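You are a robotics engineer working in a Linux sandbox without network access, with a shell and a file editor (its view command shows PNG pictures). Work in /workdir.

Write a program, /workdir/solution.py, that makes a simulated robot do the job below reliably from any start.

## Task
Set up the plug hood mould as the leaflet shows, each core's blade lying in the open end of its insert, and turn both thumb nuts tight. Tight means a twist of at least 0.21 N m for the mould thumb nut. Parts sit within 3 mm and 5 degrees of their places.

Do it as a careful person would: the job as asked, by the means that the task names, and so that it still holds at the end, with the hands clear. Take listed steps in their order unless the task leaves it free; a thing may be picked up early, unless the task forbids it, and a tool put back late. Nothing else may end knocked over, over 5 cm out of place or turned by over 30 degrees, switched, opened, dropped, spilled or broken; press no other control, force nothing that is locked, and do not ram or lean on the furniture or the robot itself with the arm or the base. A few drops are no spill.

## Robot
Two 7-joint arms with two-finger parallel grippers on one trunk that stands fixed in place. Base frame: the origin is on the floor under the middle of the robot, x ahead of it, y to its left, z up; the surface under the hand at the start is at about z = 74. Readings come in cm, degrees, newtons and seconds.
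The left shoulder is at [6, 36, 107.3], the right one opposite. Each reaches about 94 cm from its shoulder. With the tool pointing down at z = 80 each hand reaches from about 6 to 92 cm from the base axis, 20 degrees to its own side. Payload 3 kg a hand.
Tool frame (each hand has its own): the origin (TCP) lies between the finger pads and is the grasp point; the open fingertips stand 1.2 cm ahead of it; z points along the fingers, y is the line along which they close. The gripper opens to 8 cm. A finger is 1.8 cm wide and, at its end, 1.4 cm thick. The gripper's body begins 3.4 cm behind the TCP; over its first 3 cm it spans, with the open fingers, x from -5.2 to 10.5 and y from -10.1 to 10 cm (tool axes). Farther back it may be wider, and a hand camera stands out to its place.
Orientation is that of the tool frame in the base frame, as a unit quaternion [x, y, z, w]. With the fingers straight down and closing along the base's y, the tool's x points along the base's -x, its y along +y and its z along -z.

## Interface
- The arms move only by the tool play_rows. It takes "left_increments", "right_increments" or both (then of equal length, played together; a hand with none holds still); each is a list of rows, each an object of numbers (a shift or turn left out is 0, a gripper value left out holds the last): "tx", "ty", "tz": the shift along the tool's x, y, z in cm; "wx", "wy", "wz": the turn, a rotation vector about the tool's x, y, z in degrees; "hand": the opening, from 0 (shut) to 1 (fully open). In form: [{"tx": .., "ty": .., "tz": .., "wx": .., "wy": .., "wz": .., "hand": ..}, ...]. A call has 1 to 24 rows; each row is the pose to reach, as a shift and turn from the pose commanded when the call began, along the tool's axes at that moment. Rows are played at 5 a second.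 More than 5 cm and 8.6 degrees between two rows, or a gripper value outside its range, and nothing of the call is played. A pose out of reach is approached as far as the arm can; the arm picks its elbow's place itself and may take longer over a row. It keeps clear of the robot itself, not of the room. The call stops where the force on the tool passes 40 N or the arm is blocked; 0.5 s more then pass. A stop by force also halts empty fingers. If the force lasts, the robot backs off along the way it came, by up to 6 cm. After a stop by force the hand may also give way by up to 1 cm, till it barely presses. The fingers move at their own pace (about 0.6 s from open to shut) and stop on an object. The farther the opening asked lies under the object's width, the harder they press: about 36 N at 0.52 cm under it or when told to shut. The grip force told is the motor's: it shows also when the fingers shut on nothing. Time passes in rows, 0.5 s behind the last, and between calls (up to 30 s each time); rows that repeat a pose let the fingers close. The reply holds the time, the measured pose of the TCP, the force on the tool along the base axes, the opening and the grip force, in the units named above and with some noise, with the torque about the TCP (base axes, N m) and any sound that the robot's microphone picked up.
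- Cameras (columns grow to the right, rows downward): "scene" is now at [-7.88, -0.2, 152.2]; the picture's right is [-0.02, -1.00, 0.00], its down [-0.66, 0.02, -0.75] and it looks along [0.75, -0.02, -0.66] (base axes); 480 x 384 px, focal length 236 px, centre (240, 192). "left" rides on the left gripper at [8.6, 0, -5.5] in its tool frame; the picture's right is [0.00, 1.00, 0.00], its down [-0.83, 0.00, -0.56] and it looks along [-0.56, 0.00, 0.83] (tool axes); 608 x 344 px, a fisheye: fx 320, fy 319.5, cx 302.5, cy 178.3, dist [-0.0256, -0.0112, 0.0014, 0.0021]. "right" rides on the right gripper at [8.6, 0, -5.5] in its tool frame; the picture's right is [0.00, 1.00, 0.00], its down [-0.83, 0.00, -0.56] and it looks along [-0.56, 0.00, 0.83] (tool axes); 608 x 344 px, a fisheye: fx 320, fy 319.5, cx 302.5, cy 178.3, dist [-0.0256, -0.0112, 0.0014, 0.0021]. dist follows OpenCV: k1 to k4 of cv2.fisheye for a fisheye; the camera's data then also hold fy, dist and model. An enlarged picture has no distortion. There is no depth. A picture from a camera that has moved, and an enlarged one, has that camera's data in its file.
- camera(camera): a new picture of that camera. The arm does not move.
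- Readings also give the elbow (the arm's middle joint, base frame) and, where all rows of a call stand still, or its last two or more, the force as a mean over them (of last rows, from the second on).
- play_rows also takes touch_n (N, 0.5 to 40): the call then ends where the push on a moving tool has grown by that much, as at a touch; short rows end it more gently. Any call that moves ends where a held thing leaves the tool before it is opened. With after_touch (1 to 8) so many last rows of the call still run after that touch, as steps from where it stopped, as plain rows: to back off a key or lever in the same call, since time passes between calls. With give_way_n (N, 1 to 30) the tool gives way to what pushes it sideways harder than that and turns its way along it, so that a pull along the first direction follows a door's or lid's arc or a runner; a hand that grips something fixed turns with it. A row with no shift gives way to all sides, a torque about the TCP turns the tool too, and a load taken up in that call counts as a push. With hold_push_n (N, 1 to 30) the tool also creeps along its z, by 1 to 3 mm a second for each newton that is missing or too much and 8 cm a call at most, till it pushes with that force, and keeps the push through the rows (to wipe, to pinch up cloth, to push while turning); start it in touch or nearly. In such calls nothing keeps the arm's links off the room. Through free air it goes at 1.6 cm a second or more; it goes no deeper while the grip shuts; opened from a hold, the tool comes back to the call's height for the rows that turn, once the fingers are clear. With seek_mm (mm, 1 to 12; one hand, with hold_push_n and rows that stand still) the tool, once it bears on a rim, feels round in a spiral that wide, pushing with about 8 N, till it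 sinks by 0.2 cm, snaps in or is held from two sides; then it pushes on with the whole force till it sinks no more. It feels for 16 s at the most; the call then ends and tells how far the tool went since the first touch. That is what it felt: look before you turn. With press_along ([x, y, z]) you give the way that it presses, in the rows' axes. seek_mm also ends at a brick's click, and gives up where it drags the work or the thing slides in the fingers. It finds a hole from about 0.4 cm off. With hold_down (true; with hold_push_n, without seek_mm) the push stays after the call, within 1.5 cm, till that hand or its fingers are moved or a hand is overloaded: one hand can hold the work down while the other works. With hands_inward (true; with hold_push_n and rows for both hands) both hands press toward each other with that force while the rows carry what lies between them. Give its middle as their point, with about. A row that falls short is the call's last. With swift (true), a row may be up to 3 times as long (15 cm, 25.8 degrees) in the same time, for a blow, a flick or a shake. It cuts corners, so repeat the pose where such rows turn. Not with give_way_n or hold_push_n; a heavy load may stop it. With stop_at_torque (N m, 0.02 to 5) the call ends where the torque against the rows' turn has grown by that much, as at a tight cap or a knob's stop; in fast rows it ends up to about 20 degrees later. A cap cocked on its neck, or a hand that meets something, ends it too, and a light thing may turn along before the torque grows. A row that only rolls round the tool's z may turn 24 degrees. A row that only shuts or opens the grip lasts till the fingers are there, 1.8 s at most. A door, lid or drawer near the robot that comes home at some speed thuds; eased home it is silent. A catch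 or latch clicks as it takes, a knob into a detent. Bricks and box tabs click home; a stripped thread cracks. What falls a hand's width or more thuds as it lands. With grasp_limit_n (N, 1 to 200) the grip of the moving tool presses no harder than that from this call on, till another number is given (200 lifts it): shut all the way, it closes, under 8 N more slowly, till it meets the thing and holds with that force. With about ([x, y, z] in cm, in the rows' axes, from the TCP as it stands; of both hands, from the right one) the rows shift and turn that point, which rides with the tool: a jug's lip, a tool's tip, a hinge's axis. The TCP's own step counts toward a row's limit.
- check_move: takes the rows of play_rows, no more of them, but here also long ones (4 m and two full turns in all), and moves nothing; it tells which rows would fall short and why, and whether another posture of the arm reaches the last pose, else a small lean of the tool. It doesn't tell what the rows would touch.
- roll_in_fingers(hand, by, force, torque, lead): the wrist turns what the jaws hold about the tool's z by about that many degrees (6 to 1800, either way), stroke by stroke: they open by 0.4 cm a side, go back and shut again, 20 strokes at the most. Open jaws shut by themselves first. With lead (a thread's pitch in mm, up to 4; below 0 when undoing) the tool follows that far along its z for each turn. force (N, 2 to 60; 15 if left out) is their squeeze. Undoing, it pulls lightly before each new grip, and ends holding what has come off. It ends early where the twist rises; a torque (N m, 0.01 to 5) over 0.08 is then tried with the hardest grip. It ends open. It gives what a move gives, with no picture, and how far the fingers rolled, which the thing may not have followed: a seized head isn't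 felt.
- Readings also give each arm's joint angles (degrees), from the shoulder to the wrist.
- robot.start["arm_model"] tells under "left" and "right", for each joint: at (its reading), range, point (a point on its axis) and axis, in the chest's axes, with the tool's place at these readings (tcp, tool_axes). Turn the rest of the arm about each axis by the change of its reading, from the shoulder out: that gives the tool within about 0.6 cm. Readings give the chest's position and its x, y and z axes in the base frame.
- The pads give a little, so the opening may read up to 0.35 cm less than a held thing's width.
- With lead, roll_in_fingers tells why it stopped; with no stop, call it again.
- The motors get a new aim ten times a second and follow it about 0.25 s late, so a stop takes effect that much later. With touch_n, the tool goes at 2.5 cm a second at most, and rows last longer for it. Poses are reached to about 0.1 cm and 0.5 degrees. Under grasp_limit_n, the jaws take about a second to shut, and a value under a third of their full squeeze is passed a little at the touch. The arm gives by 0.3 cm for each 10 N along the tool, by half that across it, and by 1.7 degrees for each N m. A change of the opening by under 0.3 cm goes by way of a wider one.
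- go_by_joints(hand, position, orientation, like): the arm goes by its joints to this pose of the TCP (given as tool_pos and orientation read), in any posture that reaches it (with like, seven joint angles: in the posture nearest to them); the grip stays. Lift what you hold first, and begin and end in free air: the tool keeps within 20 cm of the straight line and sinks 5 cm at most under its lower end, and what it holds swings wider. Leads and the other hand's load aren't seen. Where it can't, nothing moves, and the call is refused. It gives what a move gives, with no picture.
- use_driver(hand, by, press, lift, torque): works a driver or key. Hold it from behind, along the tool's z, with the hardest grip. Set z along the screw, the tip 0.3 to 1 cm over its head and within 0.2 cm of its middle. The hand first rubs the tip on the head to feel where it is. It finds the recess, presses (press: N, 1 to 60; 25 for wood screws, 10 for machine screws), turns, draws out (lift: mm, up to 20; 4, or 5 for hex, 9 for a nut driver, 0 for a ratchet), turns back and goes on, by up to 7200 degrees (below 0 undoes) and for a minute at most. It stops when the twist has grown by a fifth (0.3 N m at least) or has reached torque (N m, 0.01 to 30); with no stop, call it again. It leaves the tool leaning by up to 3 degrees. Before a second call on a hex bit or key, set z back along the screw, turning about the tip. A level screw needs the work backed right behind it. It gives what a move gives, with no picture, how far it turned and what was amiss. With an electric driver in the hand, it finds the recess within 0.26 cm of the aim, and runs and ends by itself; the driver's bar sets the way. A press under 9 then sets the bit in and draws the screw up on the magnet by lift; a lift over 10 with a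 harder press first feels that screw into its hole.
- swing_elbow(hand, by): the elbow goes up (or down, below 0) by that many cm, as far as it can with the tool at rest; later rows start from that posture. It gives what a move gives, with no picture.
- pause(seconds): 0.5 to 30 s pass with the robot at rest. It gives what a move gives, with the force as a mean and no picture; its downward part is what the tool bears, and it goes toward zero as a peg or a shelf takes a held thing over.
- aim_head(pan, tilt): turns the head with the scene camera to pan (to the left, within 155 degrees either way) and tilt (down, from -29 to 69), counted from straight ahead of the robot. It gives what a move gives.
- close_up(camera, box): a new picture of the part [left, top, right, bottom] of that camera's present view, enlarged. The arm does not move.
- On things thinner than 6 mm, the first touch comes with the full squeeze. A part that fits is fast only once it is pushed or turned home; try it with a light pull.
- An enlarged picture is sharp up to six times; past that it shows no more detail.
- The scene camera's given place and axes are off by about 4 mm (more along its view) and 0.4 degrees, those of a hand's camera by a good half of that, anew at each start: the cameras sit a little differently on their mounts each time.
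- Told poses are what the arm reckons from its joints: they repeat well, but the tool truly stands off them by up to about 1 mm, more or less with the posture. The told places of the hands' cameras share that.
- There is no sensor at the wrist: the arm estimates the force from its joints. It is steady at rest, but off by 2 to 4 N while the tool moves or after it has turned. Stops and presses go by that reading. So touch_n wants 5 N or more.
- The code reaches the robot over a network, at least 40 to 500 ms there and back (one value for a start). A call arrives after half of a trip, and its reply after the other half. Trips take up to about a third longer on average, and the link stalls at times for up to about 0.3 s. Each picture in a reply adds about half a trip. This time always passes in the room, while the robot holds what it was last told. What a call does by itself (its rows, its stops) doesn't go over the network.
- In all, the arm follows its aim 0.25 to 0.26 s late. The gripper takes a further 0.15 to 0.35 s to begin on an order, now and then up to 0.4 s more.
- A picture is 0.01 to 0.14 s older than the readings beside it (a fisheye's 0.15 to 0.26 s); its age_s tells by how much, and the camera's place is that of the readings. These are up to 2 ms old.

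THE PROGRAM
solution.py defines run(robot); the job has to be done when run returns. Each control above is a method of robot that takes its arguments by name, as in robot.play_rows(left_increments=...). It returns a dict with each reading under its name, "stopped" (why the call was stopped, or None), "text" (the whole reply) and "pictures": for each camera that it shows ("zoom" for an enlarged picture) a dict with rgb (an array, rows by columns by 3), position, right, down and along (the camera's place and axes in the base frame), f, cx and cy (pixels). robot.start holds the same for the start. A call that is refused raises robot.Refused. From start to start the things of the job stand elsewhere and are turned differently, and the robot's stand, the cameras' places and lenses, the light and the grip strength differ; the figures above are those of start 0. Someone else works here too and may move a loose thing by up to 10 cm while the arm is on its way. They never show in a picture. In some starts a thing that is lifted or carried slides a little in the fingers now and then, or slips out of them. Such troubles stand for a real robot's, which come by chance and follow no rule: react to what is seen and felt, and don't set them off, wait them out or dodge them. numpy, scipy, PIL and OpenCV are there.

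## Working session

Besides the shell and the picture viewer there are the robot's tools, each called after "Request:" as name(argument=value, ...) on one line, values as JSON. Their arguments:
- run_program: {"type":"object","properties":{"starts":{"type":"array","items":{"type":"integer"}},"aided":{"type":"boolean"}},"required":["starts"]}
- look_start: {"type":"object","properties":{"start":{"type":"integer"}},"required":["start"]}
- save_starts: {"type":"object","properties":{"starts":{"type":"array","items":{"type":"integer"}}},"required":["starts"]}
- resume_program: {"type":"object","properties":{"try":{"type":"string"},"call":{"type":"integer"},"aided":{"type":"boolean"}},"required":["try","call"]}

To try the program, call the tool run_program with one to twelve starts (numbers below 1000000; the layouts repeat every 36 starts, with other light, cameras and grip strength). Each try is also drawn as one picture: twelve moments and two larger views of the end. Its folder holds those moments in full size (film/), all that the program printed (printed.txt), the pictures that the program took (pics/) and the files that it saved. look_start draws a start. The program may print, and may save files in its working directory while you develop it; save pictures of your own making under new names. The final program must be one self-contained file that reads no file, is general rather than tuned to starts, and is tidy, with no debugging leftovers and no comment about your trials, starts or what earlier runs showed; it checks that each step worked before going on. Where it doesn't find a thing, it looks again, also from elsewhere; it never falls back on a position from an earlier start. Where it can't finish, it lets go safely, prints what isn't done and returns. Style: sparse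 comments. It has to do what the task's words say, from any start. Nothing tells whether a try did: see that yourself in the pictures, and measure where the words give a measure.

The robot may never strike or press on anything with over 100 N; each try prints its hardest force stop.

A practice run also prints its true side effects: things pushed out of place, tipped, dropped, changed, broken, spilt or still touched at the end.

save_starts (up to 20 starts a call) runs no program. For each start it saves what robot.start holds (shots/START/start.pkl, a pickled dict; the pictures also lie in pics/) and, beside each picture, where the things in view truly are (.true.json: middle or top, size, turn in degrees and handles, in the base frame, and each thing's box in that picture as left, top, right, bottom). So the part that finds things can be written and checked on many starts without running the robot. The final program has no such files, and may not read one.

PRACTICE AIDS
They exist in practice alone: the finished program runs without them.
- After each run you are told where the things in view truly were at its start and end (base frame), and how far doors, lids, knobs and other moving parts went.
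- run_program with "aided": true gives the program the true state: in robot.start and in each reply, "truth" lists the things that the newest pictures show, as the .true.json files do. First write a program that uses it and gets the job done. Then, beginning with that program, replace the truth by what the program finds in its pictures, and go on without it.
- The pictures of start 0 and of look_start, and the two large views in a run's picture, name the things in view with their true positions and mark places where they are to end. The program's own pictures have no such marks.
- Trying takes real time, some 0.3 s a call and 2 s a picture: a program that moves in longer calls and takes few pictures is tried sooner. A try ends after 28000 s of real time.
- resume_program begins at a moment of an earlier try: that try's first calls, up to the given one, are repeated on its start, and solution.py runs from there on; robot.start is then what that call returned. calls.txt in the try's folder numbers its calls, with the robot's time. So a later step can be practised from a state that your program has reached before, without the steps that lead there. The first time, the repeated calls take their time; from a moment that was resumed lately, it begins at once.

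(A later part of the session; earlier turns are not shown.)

View /workdir/tmp/a.png

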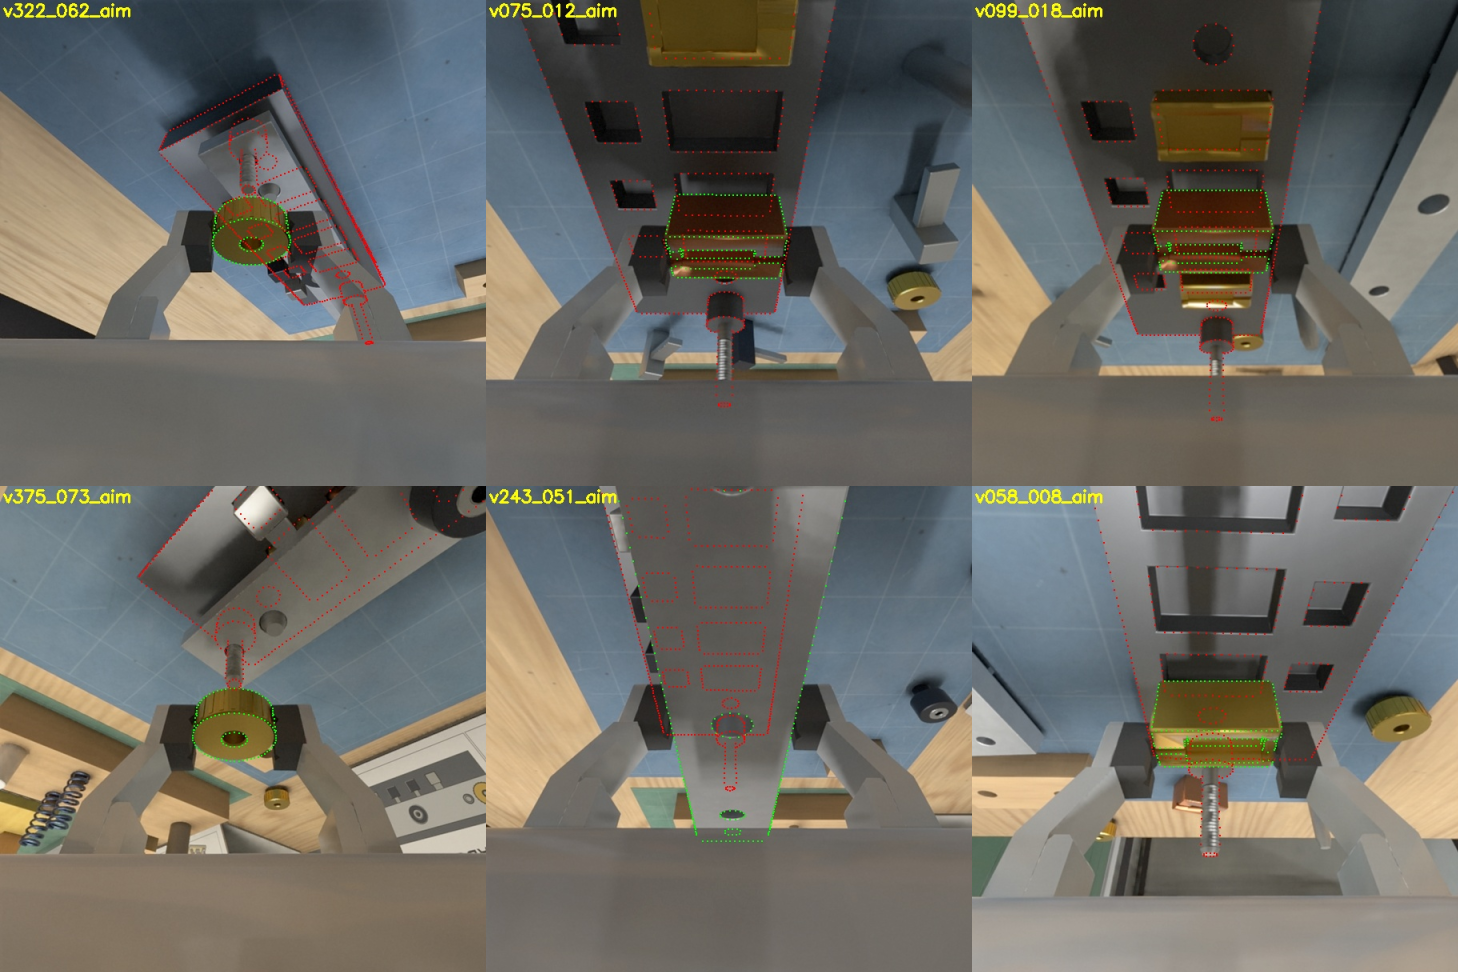

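```bash
cd /workdir && wc -l src/*.py && cat tools/build.sh
```

```text
   90 src/a_head.py
  225 src/b_shape.py
  252 src/c_vision.py
  102 src/d_find.py
  201 src/e_arm.py
  347 src/f_plan.py
  227 src/g_job.py
  258 src/h_run.py
  162 src/z_dev.py
 1864 total
#!/bin/bash
# build.sh            -> clean solution.py (note(...) statements stripped)
# build.sh dev [state.pkl]  -> with logging; optional saved state to resume from
cd /workdir && python3 - "$@" <<'P'
import sys,glob,ast,re
src=''.join(open(f).read() for f in sorted(glob.glob('src/[a-y]_*.py')))
if len(sys.argv)>1:
    st=sys.argv[2] if len(sys.argv)>2 else None
    if st:
        import pickle,os,numpy as np
        D=pickle.load(open(st,'rb')); S=pickle.load(open(os.path.dirname(st)+'/log.pkl','rb'))[0]; S.pop('truth',None)
        for q in S['pictures'].values(): q['rgb']=np.zeros(q['rgb'].shape[:2]+(0,),np.uint8)
        D['start']=S
    src+='RESUME=%r\nRESUME_CALL=%d\n'%(pickle.dumps(D) if st else None,int(re.findall(r'state_(\d+)',st)[0]) if st else 0)+open('src/z_dev.py').read()
else:
    drop=set()
    for n in ast.walk(ast.parse(src)):
        if isinstance(n,ast.Expr) and isinstance(n.value,ast.Call) and getattr(n.value.func,'id','')=='note': drop|=set(range(n.lineno,n.end_lineno+1))
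    src='\n'.join(l for i,l in enumerate(src.split('\n'),1) if i not in drop).rstrip()+'\n'
compile(src,'solution.py','exec'); open('solution.py','w').write(src); print(len(src.split('\n')),'lines')
P
```

```bash
cd /workdir && cat src/a_head.py src/b_shape.py
```

```text
"""Sets up the plug hood mould. Lengths are in cm, poses are 4x4 matrices in the base frame."""
import itertools
from collections import Counter, namedtuple

import cv2
import numpy as np
from scipy.optimize import least_squares
from scipy.spatial import ConvexHull
from scipy.spatial.transform import Rotation

UP = np.array([0.0, 0.0, 1.0])
BENCH_HEIGHT = 74.0


class Setback(Exception):
    """A step did not work out."""


# ---------------------------------------------------------------- poses

def shift(x=0.0, y=0.0, z=0.0):
    pose = np.eye(4)
    pose[:3, 3] = x, y, z
    return pose


def turn(axis, degrees):
    c, s = np.cos(np.radians(degrees)), np.sin(np.radians(degrees))
    i, j = {"x": (1, 2), "y": (2, 0), "z": (0, 1)}[axis]
    pose = np.eye(4)
    pose[i, i], pose[i, j], pose[j, i], pose[j, j] = c, -s, s, c
    return pose


def twist(step):
    pose = shift(*step[:3])
    pose[:3, :3] = cv2.Rodrigues(np.array(step[3:], float))[0]
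    return pose


def untwist(pose):
    return np.r_[pose[:3, 3], Rotation.from_matrix(pose[:3, :3]).as_rotvec()]


def inverse(pose):
    out = np.eye(4)
    out[:3, :3] = pose[:3, :3].T
    out[:3, 3] = -pose[:3, 3] @ pose[:3, :3]
    return out


def carry(pose, points):
    return np.asarray(points, float) @ pose[:3, :3].T + pose[:3, 3]


def heading(pose):
    return np.degrees(np.arctan2(pose[1, 0], pose[0, 0]))


def wrap(degrees):
    return (degrees + 180) % 360 - 180


def unit(vectors):
    return vectors / (np.linalg.norm(vectors, axis=-1, keepdims=True) + 1e-12)


def angle_between(a, b):
    return np.degrees(np.arccos(np.clip(unit(a) @ unit(b), -1, 1)))


def separation(a, b):
    """The distance and the angle between two poses."""
    step = untwist(inverse(a) @ b)
    return np.linalg.norm(step[:3]), np.degrees(np.linalg.norm(step[3:]))


def swing(a, b):
    """The least rotation vector that turns direction a into b."""
    return unit(np.cross(a, b)) * np.radians(angle_between(a, b))


def about(point, motion):
    return shift(*point) @ motion @ shift(*-np.asarray(point))


def grid(*axes):
    return np.stack(np.meshgrid(*axes, indexing="ij"), -1).reshape(-1, len(axes)).astype(float)


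# ---------------------------------------------------------------- shapes

class Shape:
    """Convex solids, and the edges of them that a camera may see."""

    def __init__(self, spacing=0.16):
        self.spacing = spacing
        self.solids, self.cones, self.sights = [], [], {}
        self.corners = self.points = self.tangents = self.skin = np.zeros((0, 3))
        self.fine = np.zeros(0, bool)

    def _add(self, points, tangents, fine):
        self.points = np.vstack([self.points, points])
        self.tangents = np.vstack([self.tangents, tangents])
        self.fine = np.r_[self.fine, np.full(len(points), fine)]

    def _along(self, a, b):
        a, b = np.asarray(a, float), np.asarray(b, float)
        n = max(1, int(round(np.linalg.norm(b - a) / self.spacing)) - 1)
        return a + np.outer(np.arange(1, n + 1) / (n + 1), b - a), np.tile(unit(b - a), (n, 1))

    def line(self, *corners, fine=False):
        for a, b in zip(corners, corners[1:]):
            self._add(*self._along(a, b), fine)
        return self

    def frame(self, x0, x1, y0, y1, z, fine=False):
        return self.line((x0, y0, z), (x1, y0, z), (x1, y1, z), (x0, y1, z), (x0, y0, z), fine=fine)

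    def ring(self, radius, z, at=(0, 0)):
        a = np.linspace(0, 2 * np.pi, max(12, int(2 * np.pi * radius / self.spacing)), endpoint=False)
        self._add(np.c_[at[0] + radius * np.cos(a), at[1] + radius * np.sin(a), z + 0 * a],
                  np.c_[-np.sin(a), np.cos(a), 0 * a], False)
        return self

    def solid(self, corners):
        corners = np.array(list(corners), float)
        planes = np.unique(ConvexHull(corners).equations.round(6), axis=0)
        self.solids.append((planes[:, :3], -planes[:, 3], corners.min(0), corners.max(0)))
        self.corners = np.vstack([self.corners, corners])
        self.middle = (self.corners.min(0) + self.corners.max(0)) / 2
        self.radius = np.linalg.norm(self.corners - self.middle, axis=1).max()
        return self

    def box(self, x0, x1, y0, y1, z0, z1, edges=True, bevel=0.0):
        self.solid(itertools.product((x0, x1), (y0, y1), (z0, z1)))
        if edges:
            x0, y0, z0, x1, y1, z1 = x0 + bevel, y0 + bevel, z0 + bevel, x1 - bevel, y1 - bevel, z1 - bevel
            self.frame(x0, x1, y0, y1, z0).frame(x0, x1, y0, y1, z1)
            for x, y in itertools.product((x0, x1), (y0, y1)):
                self.line((x, y, z0), (x, y, z1))
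        return self

    def cone(self, r0, r1, z0, z1, at=(0, 0), rims=(True, True)):
        a = np.linspace(0, 2 * np.pi, 20, endpoint=False)
        ends = (r0, z0), (r1, z1)
        self.solid(np.vstack([np.c_[at[0] + r * np.cos(a), at[1] + r * np.sin(a), z + 0 * a] for r, z in ends]))
        self.cones.append((r0, r1, z0, z1, at))
        for shown, (r, z) in zip(rims, ends):
            if shown:
                self.ring(r, z, at)
        return self

    def coloured(self, x0, x1, y0, y1, z0, z1):
        """Marks the region whose colour tells the kind."""
        self.skin = grid(np.linspace(x0, x1, 3), np.linspace(y0, y1, 3), np.linspace(z0, z1, 3))
        return self

    def hides(self, points, eye, grow=-0.04):
        hidden = np.zeros(len(points), bool)
        for normals, offsets, _, _ in self.solids:
            rate = (eye - points) @ normals.T + 1e-12
            t = (offsets + grow - points @ normals.T) / rate
            hidden |= np.where(rate < 0, t, 0).max(1) < np.minimum(np.where(rate > 0, t, 1).min(1), 1)
        return hidden

    def gap(self, points, limit):
        """The least distance from the points, up to limit; below 0 inside."""
        for normals, offsets, low, high in self.solids:
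            near = points[((points > low - limit) & (points < high + limit)).all(1)]
            if len(near):
                outside = np.linalg.norm(np.maximum(np.maximum(low - near, near - high), 0), axis=1)
                faces = (near @ normals.T - offsets).max(1)
                limit = min(limit, np.where(outside > 0, np.maximum(outside, faces), faces).min())
        return limit

    def outline(self, eye):
        """Edge points in sight from eye (shape frame), their tangents, and which of them are fine detail."""
        points, tangents = [self.points], [self.tangents]
        for r0, r1, z0, z1, at in self.cones:
            dx, dy = eye[0] - at[0], eye[1] - at[1]
            ratio = (r0 + (r1 - r0) * (eye[2] - z0) / (z1 - z0)) / (np.hypot(dx, dy) + 1e-9)
            for side in (1, -1) if abs(ratio) < 1 else ():
                a = np.arctan2(dy, dx) + side * np.arccos(ratio)
                p, t = self._along(*[(at[0] + r * np.cos(a), at[1] + r * np.sin(a), z) for r, z in ((r0, z0), (r1, z1))])
                points.append(p)
                tangents.append(t)
        points, tangents = np.vstack(points), np.vstack(tangents)
        fine = np.r_[self.fine, np.zeros(len(points) - len(self.fine), bool)]
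        keep = ~self.hides(points, eye) & (np.abs((unit(eye - points) * tangents).sum(1)) < 0.96)
        return points[keep], tangents[keep], fine[keep]

    def sketch(self, eye):
        """A thinned outline for searching, kept for like directions of view."""
        way = eye - self.middle
        key = (*np.round(6 * unit(way)).astype(int), np.linalg.norm(way) > 45)
        if key not in self.sights:
            points, tangents, fine = self.outline(eye)
            some = np.flatnonzero(~fine)
            some = some[np.linspace(0, len(some) - 1, min(len(some), int(36 + 8 * self.radius))).astype(int)]
            self.sights[key] = points[some], tangents[some]
        return self.sights[key]


ROW_X, SOCKET_X, SLAB_TOP, FLOOR, SPACER_TOP, STUD_TOP = 1.3, -2.6, 2.37, 1.4, 3.77, 7.2
POCKET_Y, PIN_Y, STUD_Y, PLATE_TOP, THREAD_PITCH = (1.8, 5.4), 8.2, 10.8, 5.0, 0.125


def insert_shape(cavity, notch, floor):
    s = Shape().box(-2, 2, -1.2, 1.2, 0, floor, False).frame(-1.97, 1.97, -1.17, 1.17, 0.03)
    s.box(1, 2, -1.2, 1.2, 0, 1.83, False).box(-2, -1.6, -1.2, 1.2, 0, 1.73, False)
    for k in (-1, 1):
        s.box(-2, 2, k * cavity, k * 1.2, 0, 2, False).box(1, 2, k * 0.17, k * 1.2, 0, 2, False)
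        s.line((-1.97, k * notch, 1.97), (-1.97, k * 1.17, 1.97), (1.97, k * 1.17, 1.97), (1.97, k * notch, 1.97))
        s.line((1.97, k * notch, 2), (1.97, k * 0.17, 2), (1, k * 0.17, 2), (1, k * cavity, 2), (-1.6, k * cavity, 2),
               (-1.6, k * notch, 2), (-2, k * notch, 2), fine=True)
        for x in (-1.97, 1.97):
            s.line((x, k * 1.17, 0), (x, k * 1.17, 2))
    s.frame(-1.6, 1, -cavity, cavity, floor, True).frame(-2, -1.6, -notch, notch, 1.73, True)
    return s.coloured(-1.5, 1.5, -0.8, 0.8, 1.5, 1.9)


def core_shape(blade):
    s = Shape().box(-0.8, 0.8, -0.8, 0.8, 0, 3.2, bevel=0.025).box(0.8, 4.4, -blade, blade, 1.75, 2.23, bevel=0.015)
    return s.coloured(-0.45, 0.45, -0.45, 0.45, 0.8, 2.8)


def plate_shape():
    s = Shape(0.3).box(-2.2, 2.2, -12.5, 12.5, 0.4, 1.6, bevel=0.025).ring(0.74, 1.58)
    s.box(-2, 2, -6.6, 6.6, 0, 0.4, False)
    for k in (-1, 1):
        s.ring(0.67, 1.58, (0, k * PIN_Y)).ring(0.51, 1.58, (0, k * STUD_Y))
    return s.coloured(-1.5, 1.5, -10, 6, 1.5, 1.6)


def bolster_shape():
    s = Shape(0.3).box(-4.5, 4.5, -12.5, 12.5, 0, 2.4, bevel=0.025)
    for k in (-1, 1):
        for y in POCKET_Y:
            s.frame(ROW_X - 2.06, ROW_X + 2.06, k * y - 1.26, k * y + 1.26, SLAB_TOP)
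            s.frame(SOCKET_X - 0.86, SOCKET_X + 0.86, k * y - 0.86, k * y + 0.86, SLAB_TOP)
        stud = ROW_X, k * STUD_Y
        s.ring(0.64, SLAB_TOP, (ROW_X, k * PIN_Y)).cone(1.1, 1.1, 2.4, SPACER_TOP, stud)
        s.cone(0.4, 0.4, SPACER_TOP, STUD_TOP - 0.05, stud, (False, False)).ring(0.31, STUD_TOP, stud)
    return s.coloured(-4.1, -3.8, -11, 11, 2.3, 2.4)


def rack_shape():
    s = Shape(0.5).box(-13, 13, -5.1, 5.1, 0, 3)
    s.cone(0.85, 0.85, 3, 13, (10, 0), (True, False)).cone(1.35, 1.35, 13, 24, (10, 0), (False, False))
    for y in (-2.8, 2.8):
        s.cone(1.05, 1.05, 3, 5.6, (-10, y)).cone(0.95, 0.95, 3, 7, (-4, y)).cone(0.6, 0.6, 3, 20, (2.5, y))
    return s


SHAPES = {
    "brass insert": insert_shape(0.8, 0.63, 1.4),
    "copper insert": insert_shape(0.53, 0.4, 1.6),
    "wide core": core_shape(0.58),
    "slim core": core_shape(0.33),
    "guide pin": Shape().cone(0.6, 0.6, 0, 3.55, rims=(True, False)).cone(0.6, 0.39, 3.55, 4.2, rims=(False, True))
    .coloured(-0.2, 0.2, -0.2, 0.2, 1.5, 3.8),
    "top plate": plate_shape(),
    "sprue bush": Shape().cone(0.68, 0.68, 0, 1.1, rims=(True, False)).cone(1.39, 1.39, 1.1, 2.45)
    .ring(0.66, 2.5).ring(0.29, 2.5).coloured(-0.8, 0.8, -0.8, 0.8, 1.4, 2),
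    "thumb nut": Shape().cone(0.79, 0.79, 0, 0.53, rims=(True, False)).cone(1.5, 1.5, 0.53, 1.57)
    .ring(0.46, 1.6).ring(0.46, 0).coloured(-0.85, 0.85, -0.85, 0.85, 1.2, 1.5),
    "bolster": bolster_shape(),
    "pin block": Shape(0.3).box(-5, 5, -3, 3, 0, 1.8).ring(0.7, 1.8, (2.8, 0)).ring(0.7, 1.8, (-2.8, 0)),
    "bush block": Shape(0.3).box(-2.5, 2.5, -2.5, 2.5, 0, 1.6).ring(0.75, 1.6),
    "rack": rack_shape(),
    "leaflet": Shape(0.6).solid((x, y, z) for x, z in ((0, 0), (14.9, 25.8), (15.5, 0)) for y in (-21, 21))
    .line((7, -21, 12.15), (0, -21, 0), (0, 21, 0), (7, 21, 12.15)),
}
PARTS = {"brass insert": 2, "copper insert": 2, "wide core": 2, "slim core": 2, "guide pin": 2, "top plate": 1,
         "sprue bush": 1, "thumb nut": 2}
ROUND = ("guide pin", "sprue bush", "thumb nut")

# The ways in which each part can rest on a flat surface; upright comes first.
INSERT_RESTS = [("x", 0), ("x", 90), ("x", -90), ("x", 180), ("y", 90), ("y", -90)]
CORE_RESTS = [("x", 0), ("y", 26), ("x", 90), ("x", -90), ("y", -90), ("y", 180), ("y", 165)]
RESTS = {"brass insert": INSERT_RESTS, "copper insert": INSERT_RESTS, "wide core": CORE_RESTS, "slim core": CORE_RESTS,
         "guide pin": [("y", 0), ("y", 90), ("y", 180)], "sprue bush": [("y", 0), ("y", 90), ("y", 57), ("y", 180)],
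         "thumb nut": [("y", 0), ("y", 180), ("y", 90)], "top plate": [("y", 0), ("y", 90), ("y", -90), ("y", 180)]}
DECKS = {"bolster": 2.4, "top plate": 1.6, "pin block": 1.8, "bush block": 1.6, "rack": 3}  # tops that a part may land on


class Thing:
    def __init__(self, kind, pose, score=0.0):
        self.kind, self.pose, self.shape = kind, pose, SHAPES[kind]
        self.score, self.evidence, self.middle = score, 0.0, carry(pose, self.shape.middle)
        corners = carry(pose, self.shape.corners)
        self.low, self.high = corners.min(0), corners.max(0)

    @property
    def tilt(self):
        return angle_between(self.pose[:3, 2], UP)

    def gap(self, points, limit):
        near = points[np.linalg.norm(points - self.middle, axis=1) < self.shape.radius + max(limit, 0)]
        return self.shape.gap(carry(inverse(self.pose), near), limit) if len(near) else limit

    def hides(self, points, eye, grow=0.05):
        back = inverse(self.pose)
        return self.shape.hides(carry(back, points), carry(back, eye), grow)


def resting(kind, attitude):
    """The pose with that attitude in which the thing's middle is over the origin and it rests on z = 0."""
    shape, pose = SHAPES[kind], attitude.copy()
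    pose[:3, 3] = 0
    x, y, _ = carry(pose, shape.middle)
    return shift(-x, -y, -carry(pose, shape.corners)[:, 2].min()) @ pose
```

```bash
cd /workdir && cat src/c_vision.py src/d_find.py
```

```text
# ---------------------------------------------------------------- seeing

def told_pose(picture):
    u, _, vt = np.linalg.svd(np.stack([picture["right"], picture["down"], picture["along"]], 1))
    pose = shift(*picture["position"])
    pose[:3, :3] = u @ vt
    return pose


class View:
    """An undistorted picture. mend turns the camera's told pose into its true one."""

    def __init__(self, picture, mend=np.eye(4)):
        self.rgb = np.asarray(picture["rgb"], np.float32)
        self.tone = cv2.GaussianBlur(np.sqrt(self.rgb + 6), (0, 0), 0.8)
        self.size = np.array(self.rgb.shape[1::-1])
        self.focal, self.centre = picture["f"], np.array([picture["cx"], picture["cy"]]) - 0.5
        self.told = told_pose(picture)
        self.pose = self.told @ mend
        self.reliefs = {}

    @property
    def eye(self):
        return self.pose[:3, 3]

    def pixels(self, local):
        return self.centre + self.focal * local[..., :2] / np.maximum(local[..., 2:], 0.5)

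    def project(self, points):
        return self.pixels(carry(inverse(self.pose), points))

    def contains(self, pixels, border=3):
        return ((pixels > border) & (pixels < self.size - 1 - border)).all(-1)

    def scale(self, point):
        return self.focal / max((point - self.eye) @ self.pose[:3, 2], 3)

    def relief(self, shrink):
        """For each of eight directions, how plain an edge of that direction is near each pixel."""
        if shrink not in self.reliefs:
            tone = self.tone[:self.size[1] // shrink * shrink, :self.size[0] // shrink * shrink]
            tone = cv2.resize(tone, None, fx=1 / shrink, fy=1 / shrink, interpolation=cv2.INTER_AREA)
            gx, gy = cv2.Sobel(tone, -1, 1, 0) / 8, cv2.Sobel(tone, -1, 0, 1) / 8
            xx, xy, yy = (gx * gx).sum(2), (gx * gy).sum(2), (gy * gy).sum(2)
            strength, direction = (xx + yy) / (xx + yy + 0.07), np.arctan2(2 * xy, xx - yy)
            maps = []
            for k in range(8):
                fitting = (255 * strength * np.maximum(np.cos(direction - k * np.pi / 4), 0) ** 2).astype(np.uint8)
                near = cv2.dilate(fitting, np.ones((3, 3), np.uint8))
                maps.append(np.maximum(near, cv2.dilate(near, np.ones((3, 3), np.uint8)) // 2))
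                maps[-1][[0, -1]] = maps[-1][:, [0, -1]] = 50
            self.reliefs[shrink] = np.stack(maps)
        return self.reliefs[shrink]

    def slopes(self, pixels, normals, reach):
        """The edge strength along each normal, at half-pixel steps within reach."""
        steps = np.arange(-np.ceil(reach) - 1, np.ceil(reach) + 1.01, 0.5)
        profile = 0
        for side in (-1.5, 0, 1.5):
            at = (pixels + side * normals[:, ::-1] * (1, -1))[:, None] + steps[:, None] * normals[:, None]
            profile = profile + sample(self.tone, at) / 3
        return steps[1:-1], np.linalg.norm(profile[:, 2:] - profile[:, :-2], axis=2)

    def edges(self, pixels, normals, reach):
        """The offset and strength of the likeliest edge along each normal."""
        steps, slope = self.slopes(pixels, normals, reach)
        inner = slope[:, 1:-1]
        peaks = np.where((inner >= slope[:, 2:]) & (inner > slope[:, :-2]), inner / (1 + inner / 2), 0)
        rows, best = np.arange(len(slope)), (peaks * np.exp(-(steps[1:-1] / reach) ** 2)).argmax(1)
        a, b, c = (slope[rows, best + k] for k in range(3))
        between = np.clip(0.25 * (a - c) / np.minimum(a - 2 * b + c, -1e-6), -0.5, 0.5)
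        return steps[best + 1] + between, np.where(peaks[rows, best] > 0, b, 0)


def sample(image, at):
    return cv2.remap(image, at.astype(np.float32), None, cv2.INTER_LINEAR, borderMode=cv2.BORDER_REPLICATE)


def stitch(pictures):
    """One picture from overlapping enlargements by a camera at rest, their exposures evened out."""
    focal, (height, width) = pictures[0]["f"], pictures[0]["rgb"].shape[:2]
    starts = np.array([(-p["cx"] / p["f"], -p["cy"] / p["f"]) for p in pictures]) * focal
    corner = starts.min(0)
    size = (starts.max(0) - corner + (width, height)).astype(int)
    total, weight = np.zeros((size[1], size[0], 3), np.float32), np.zeros((size[1], size[0]), np.float32)
    fade = np.outer(*[np.minimum(np.minimum(np.arange(n), np.arange(n)[::-1]) + 0.1, 16) for n in (height, width)])
    for picture, start in zip(pictures, starts):
        warp = np.c_[np.eye(2) * focal / picture["f"], start - corner]
        tile = cv2.warpAffine(np.asarray(picture["rgb"], np.float32), warp, tuple(size), flags=cv2.INTER_CUBIC,
                              borderMode=cv2.BORDER_REPLICATE)
        share = cv2.warpAffine(fade.astype(np.float32), warp, tuple(size))
        both = (share > 1) & (weight > 1)
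        if both.any():
            tile *= (total[both] / weight[both, None]).mean(0) / tile[both].mean(0)
        total += tile * share[..., None]
        weight += share
    return dict(pictures[0], rgb=np.maximum(total / (weight[..., None] + 1e-6), 0), cx=-corner[0], cy=-corner[1])


def traced(view, shape, seen, blockers=()):
    """The visible edges of a shape whose pose in the camera frame is seen: points, pixels, normals, lengths, fine."""
    points, tangents, fine = shape.outline(inverse(seen)[:3, 3])
    pixels = view.pixels(carry(seen, points))
    keep = view.contains(pixels) & (carry(seen, points)[:, 2] > 2)
    placed = carry(view.pose @ seen, points)
    for thing in blockers:
        keep[keep] = ~thing.hides(placed[keep], view.eye)
    points, tangents, pixels = points[keep], tangents[keep], pixels[keep]
    along = (view.pixels(carry(seen, points + 0.01 * tangents)) - pixels) / 0.01
    lengths = shape.spacing * np.linalg.norm(along, axis=1) * carry(seen, points)[:, 2] / view.focal
    return points, pixels, unit(along)[:, ::-1] * (1, -1), lengths, fine[keep]


def adjust(model, spread, reaches, start=None):
    """Fits edges. model(x) lists (view, shape, pose in the camera frame, blockers); spread is how far x may stray."""
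    spread = np.asarray(spread, float)
    x = np.zeros(len(spread)) if start is None else np.array(start, float)
    for reach in reaches:
        matches = []
        for view, shape, seen, blockers in model(x):
            points, pixels, normals, _, _ = traced(view, shape, seen, blockers)
            if len(points) < 5:
                matches.append(None)
                continue
            scale = view.focal / carry(seen, points)[:, 2].mean()
            span = max(reach * scale, 1.5)
            offset, strength = view.edges(pixels, normals, span)
            trust = np.clip((strength - 0.1) / 0.3, 0, 1) / (1 + (offset / (0.4 * span)) ** 2)
            weight = np.sqrt(trust * min(1, 3 * shape.radius / len(points))) / np.hypot(0.3, 0.015 * scale)
            matches.append((points, pixels + offset[:, None] * normals, normals * weight[:, None]))

        def misfit(y):
            return np.concatenate([((view.pixels(carry(seen, m[0])) - m[1]) * m[2]).sum(1)
                                   for (view, _, seen, _), m in zip(model(y), matches) if m] + [y / spread])

        now = misfit(x)
        slopes = np.stack([(misfit(x + 1e-4 * e) - now) / 1e-4 for e in np.eye(len(x))], 1)
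        x = x - np.linalg.lstsq(slopes, now, rcond=None)[0]
    return x


def support(view, thing, blockers=()):
    """The share of the thing's outline that the picture shows, and the length of edges that the thing explains."""
    _, pixels, normals, lengths, fine = traced(view, thing.shape, inverse(view.pose) @ thing.pose, blockers)
    if len(pixels) < 12:
        return np.zeros(2)
    slack = max(0.9, 0.06 * view.scale(thing.middle))
    offset, strength = view.edges(pixels, normals, 1.5 * slack)
    at, along = pixels + offset[:, None] * normals, normals[:, ::-1] * (1, -1)
    across = np.linalg.norm(sample(view.tone, (at + along)[None]) - sample(view.tone, (at - along)[None]), axis=2)[0] / 2
    shown = strength ** 2 / (strength ** 2 + 0.04 + 8 * across ** 2) * np.exp(-0.5 * (offset / slack) ** 2)
    weight = np.where(fine, 0.3, 1.0) * lengths
    return np.array([shown @ weight / (weight.sum() + 0.4), (shown - 0.22) @ lengths])


def colour(view, thing):
    """The thing's hue, its saturation, and its brightness against the surroundings."""
    rgb = np.median(sample(view.rgb, view.project(carry(thing.pose, thing.shape.skin))[None])[0], axis=0)
    a = np.linspace(0, 2 * np.pi, 24, endpoint=False)
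    around = sample(view.rgb, view.project(thing.middle + 3.5 * np.c_[np.cos(a), np.sin(a), 0 * a])[None])[0]
    hue, saturation, value = cv2.cvtColor(rgb[None, None].astype(np.float32), cv2.COLOR_RGB2HSV)[0, 0]
    return hue, saturation, value / (np.median(around.max(1)) + 1)


def ramp(value, bad, good):
    return float(np.clip((value - bad) / (good - bad), 0, 1))


def colour_match(view, thing):
    if thing.kind not in PARTS:
        return 1.0
    hue, saturation, brightness = colour(view, thing)
    if thing.kind in ("brass insert", "thumb nut"):
        return 0.4 + 0.6 * ramp(hue, 24, 31) * ramp(hue, 80, 65) * max(ramp(saturation, 0.52, 0.64), ramp(hue, 42, 48))
    if thing.kind == "copper insert":
        return 0.4 + 0.6 * ramp(hue, 33, 27) * ramp(saturation, 0.35, 0.55)
    black = thing.kind in ("slim core", "sprue bush")
    fit = ramp(brightness, 0.85, 0.5) if black else ramp(brightness, 0.25, 0.5) * ramp(saturation, 0.7, 0.56)
    return 1 - (1 - fit) * (0.6 if view.scale(thing.middle) < 22 else 0.15)  # from close by, the shape tells more


def sweep(view, kind, poses, moves, step, count=1):
    """Tries every pose with every shift, step apart. Gives the few best as things."""
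    shape = SHAPES[kind]
    middle = carry(poses[len(poses) // 2], shape.middle) - UP * max(shape.middle[2] - 2.2, 0)
    shrink = max(1, int(round(view.scale(middle) * step / 2.6)))
    maps = view.relief(shrink)
    _, height, width = maps.shape
    moves = moves[view.contains(view.project(middle + moves))]
    if not len(moves):
        return []
    slides = np.round((view.project(middle + moves) - view.project(middle)) / shrink).astype(np.int32)
    best, which = np.zeros(len(slides)), np.zeros(len(slides), int)
    for i, pose in enumerate(poses):
        seen = inverse(view.pose) @ pose
        points, tangents = shape.sketch(inverse(seen)[:3, 3])
        pixels = view.pixels(carry(seen, points))
        along = view.pixels(carry(seen, points + 0.01 * tangents)) - pixels
        layer = np.round(np.arctan2(-along[:, 0], along[:, 1]) * 8 / np.pi).astype(np.int32) % 8
        u, v = np.round((pixels + 0.5) / shrink - 0.5).astype(np.int32).T
        index = np.clip(v[:, None] + slides[:, 1], 0, height - 1) * width + np.clip(u[:, None] + slides[:, 0], 0, width - 1)
        score = maps.take(index + (layer * height * width)[:, None]).sum(0, dtype=np.int32) / (255 * max(len(u), 1))
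        which[score > best] = i
        best = np.maximum(best, score)
    found = []
    while len(found) < count and best.max() > 0:
        i = best.argmax()
        found.append(Thing(kind, shift(*moves[i]) @ poses[which[i]], best[i]))
        best[np.linalg.norm(moves - moves[i], axis=1) < 0.8] = 0
    return found


def sweep_around(view, kind, attitudes, centre, span, step=0.25, count=1):
    ticks = np.arange(-round(span / step), round(span / step) + 1) * step
    return sweep(view, kind, [shift(*centre) @ attitude for attitude in attitudes], grid(ticks, ticks, [0]), step, count)


def attitudes_of(kind, rest=("x", 0)):
    base = turn(*rest)
    if kind in ROUND and abs(base[2, 2]) > 0.99:
        yaws = [0]
    elif kind in ("top plate", "bolster"):
        yaws = np.arange(-90, 90, 2)
    elif kind in RESTS:
        yaws = np.arange(0, 360, 7.5)
    else:
        yaws = np.arange(-6, 7, 2)
    return [resting(kind, turn("z", yaw) @ base) for yaw in yaws]


def settle(views, thing, blockers=(), reaches=(0.35, 0.2, 0.12, 0.08), rise=0.02, lean=0.002):
    """Refines the pose of a thing at rest and scores it."""
    middle = thing.middle

    def moved(x):
        return about(middle, twist(x)) @ thing.pose

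    blockers = [b for b in blockers if any(in_line(view.eye, thing, b) for view in views)]
    x = adjust(lambda x: [(view, thing.shape, inverse(view.pose) @ moved(x), blockers) for view in views],
               [0.5, 0.5, rise, lean, lean, 0.15], reaches)
    result = Thing(thing.kind, moved(x))
    result.score, result.evidence = np.mean([support(v, result, blockers) * colour_match(v, result) for v in views], 0)
    return result


def in_line(eye, thing, other):
    """Whether other may hide some of thing."""
    way = thing.middle - eye
    t = np.clip((other.middle - eye) @ way / (way @ way), 0, 1)
    return np.linalg.norm(eye + t * way - other.middle) < thing.shape.radius + other.shape.radius


# ---------------------------------------------------------------- searching

COARSE = (0.5, 0.35, 0.25, 0.15, 0.1)


def best_of(things, count):
    return sorted(things, key=lambda thing: -thing.score)[:count]


def scan(view, kind, attitudes, centre, half, step=0.25):
    """Likely places within a rectangle on a level surface."""
    cell = min(24 * step, max(half))
    cells = grid(*[(np.arange(np.ceil(h / cell)) - (np.ceil(h / cell) - 1) / 2) * 2 * cell for h in half], [0])
    found = [thing for at in cells for thing in sweep_around(view, kind, attitudes, centre + at, cell, step, 3)]
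    return [thing for thing in found if (np.abs(thing.middle - centre)[:2] < np.add(half, 0.3)).all()]


def find_fixture(view, kind, yaws, centre, half, known=(), least=0.33, **freedom):
    attitudes = [turn("z", yaw) for yaw in yaws]
    rough = clear_of(known, best_of(scan(view, kind, attitudes, centre, half, 0.5), 30), 3)
    nearer = [thing for r in rough for thing in sweep_around(view, kind, attitudes, r.pose[:3, 3], 2.5, count=2)]
    found = best_of([settle([view], thing, reaches=COARSE, **freedom) for thing in best_of(nearer, 4)], 1)
    return found[0] if found and found[0].score > least else None


def find_leaflets(view, bolster):
    """The leaflets are the white sheets that lean back behind the work."""
    white = cv2.morphologyEx(view.rgb.min(2), cv2.MORPH_CLOSE, np.ones((5, 5)))
    white /= np.percentile(white, 97)
    slope, across, up = turn("y", 30), np.linspace(-20, 20, 14), np.linspace(0.5, 12, 7)
    inside = carry(slope, np.vstack([grid([0], across, [0.35]), grid([0], [-20.65, 20.65], up)]))
    outside = np.vstack([grid([-0.5], across, [0]), carry(slope, grid([0], [-21.35, 21.35], up))])
    places = grid(np.arange(12, 42, 0.4), np.arange(-75, 40, 0.4), [0])
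    inner, outer = (sample(white, view.project(carry(bolster.pose, places[:, None] + p))) for p in (inside, outside))
    contrast, found = np.clip((inner - outer) / 0.15, -1, 1).mean(1) * np.median(inner, axis=1), []
    while contrast.max() > 0.36 and len(found) < 2:
        place = places[contrast.argmax()]
        found.append(settle([view], Thing("leaflet", bolster.pose @ shift(*place)), reaches=(1.2, 0.8) + COARSE))
        contrast[np.abs(places[:, 1] - place[1]) < 42] = 0
    return found


def overlap(a, b):
    if np.linalg.norm(a.middle - b.middle) > a.shape.radius + b.shape.radius:
        return False
    return any(one.gap(carry(other.pose, np.vstack([other.shape.points, other.shape.skin])), 0) < -0.25
               for one, other in ((a, b), (b, a)))


def clear_of(known, things, count=None):
    return list(itertools.islice((thing for thing in things if not any(overlap(thing, other) for other in known)), count))


def reversals(things):
    """An insert or a lying pin has much the same outline both ways round."""
    return [Thing(t.kind, about(t.middle, turn("z", 180)) @ t.pose) for t in things
            if t.score > 0.25 and ("insert" in t.kind or t.kind == "guide pin" and 45 < t.tilt < 135)]


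def candidates(view, kind, rests, centre, half, known, count=8):
    """Fitted guesses for a part on a level surface, clear of the known things."""
    found = []
    for rest in rests:
        rough = best_of(scan(view, kind, attitudes_of(kind, rest), centre, half), 60)
        for thing in rough:
            thing.score *= colour_match(view, thing)
        found += [settle([view], thing, known) for thing in clear_of(known, best_of(rough, 60), count)]
    found += [settle([view], thing, known) for thing in reversals(found)]
    for pin in found if kind == "guide pin" else ():  # a mere edge of something else goes on beyond the pin's ends
        pin.score += 0.1 - 0.7 * max(support(view, Thing(kind, pin.pose @ shift(z=z)), known)[0] for z in (-3, 3))
    return found


def choose(found, wanted, eye, least=0.3):
    """The most plausible of the guesses: none in another's place, and no more of a kind than are wanted."""
    def clash(a, b):
        alike = abs(a.shape.radius - b.shape.radius) < 3
        return overlap(a, b) or alike and np.linalg.norm(np.cross(a.middle - b.middle, unit(a.middle - eye))) < 0.9

    chosen = []
    for thing in sorted(found, key=lambda t: -t.evidence * t.score * (1 if t.tilt < 10 else 0.75)):
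        if (thing.score > least and sum(other.kind == thing.kind for other in chosen) < wanted[thing.kind]
                and not any(clash(thing, other) for other in chosen)):
            chosen.append(thing)
    return chosen


def calibrate(views, sightings, bolster, mount_spread, bolster_spread):
    """The error of a camera's mount and the bolster's pose, from views and where each of them put the bolster."""
    spread, corners = np.r_[mount_spread, bolster_spread], bolster.shape.corners[:8]

    def model(x):
        return [(view, bolster.shape, inverse(view.told @ twist(x[:6])) @ bolster.pose @ twist(x[6:]), ()) for view in views]

    def misfit(x):
        return np.concatenate([(view.pixels(carry(seen, corners)) - view.project(carry(sighting.pose, corners))).ravel()
                               for (view, _, seen, _), sighting in zip(model(x), sightings)] + [3 * x / spread])

    x = adjust(model, spread, (0.25, 0.15, 0.1, 0.07), least_squares(misfit, np.zeros(12), x_scale=spread).x)
    return twist(x[:6]), Thing("bolster", bolster.pose @ twist(x[6:]))
```

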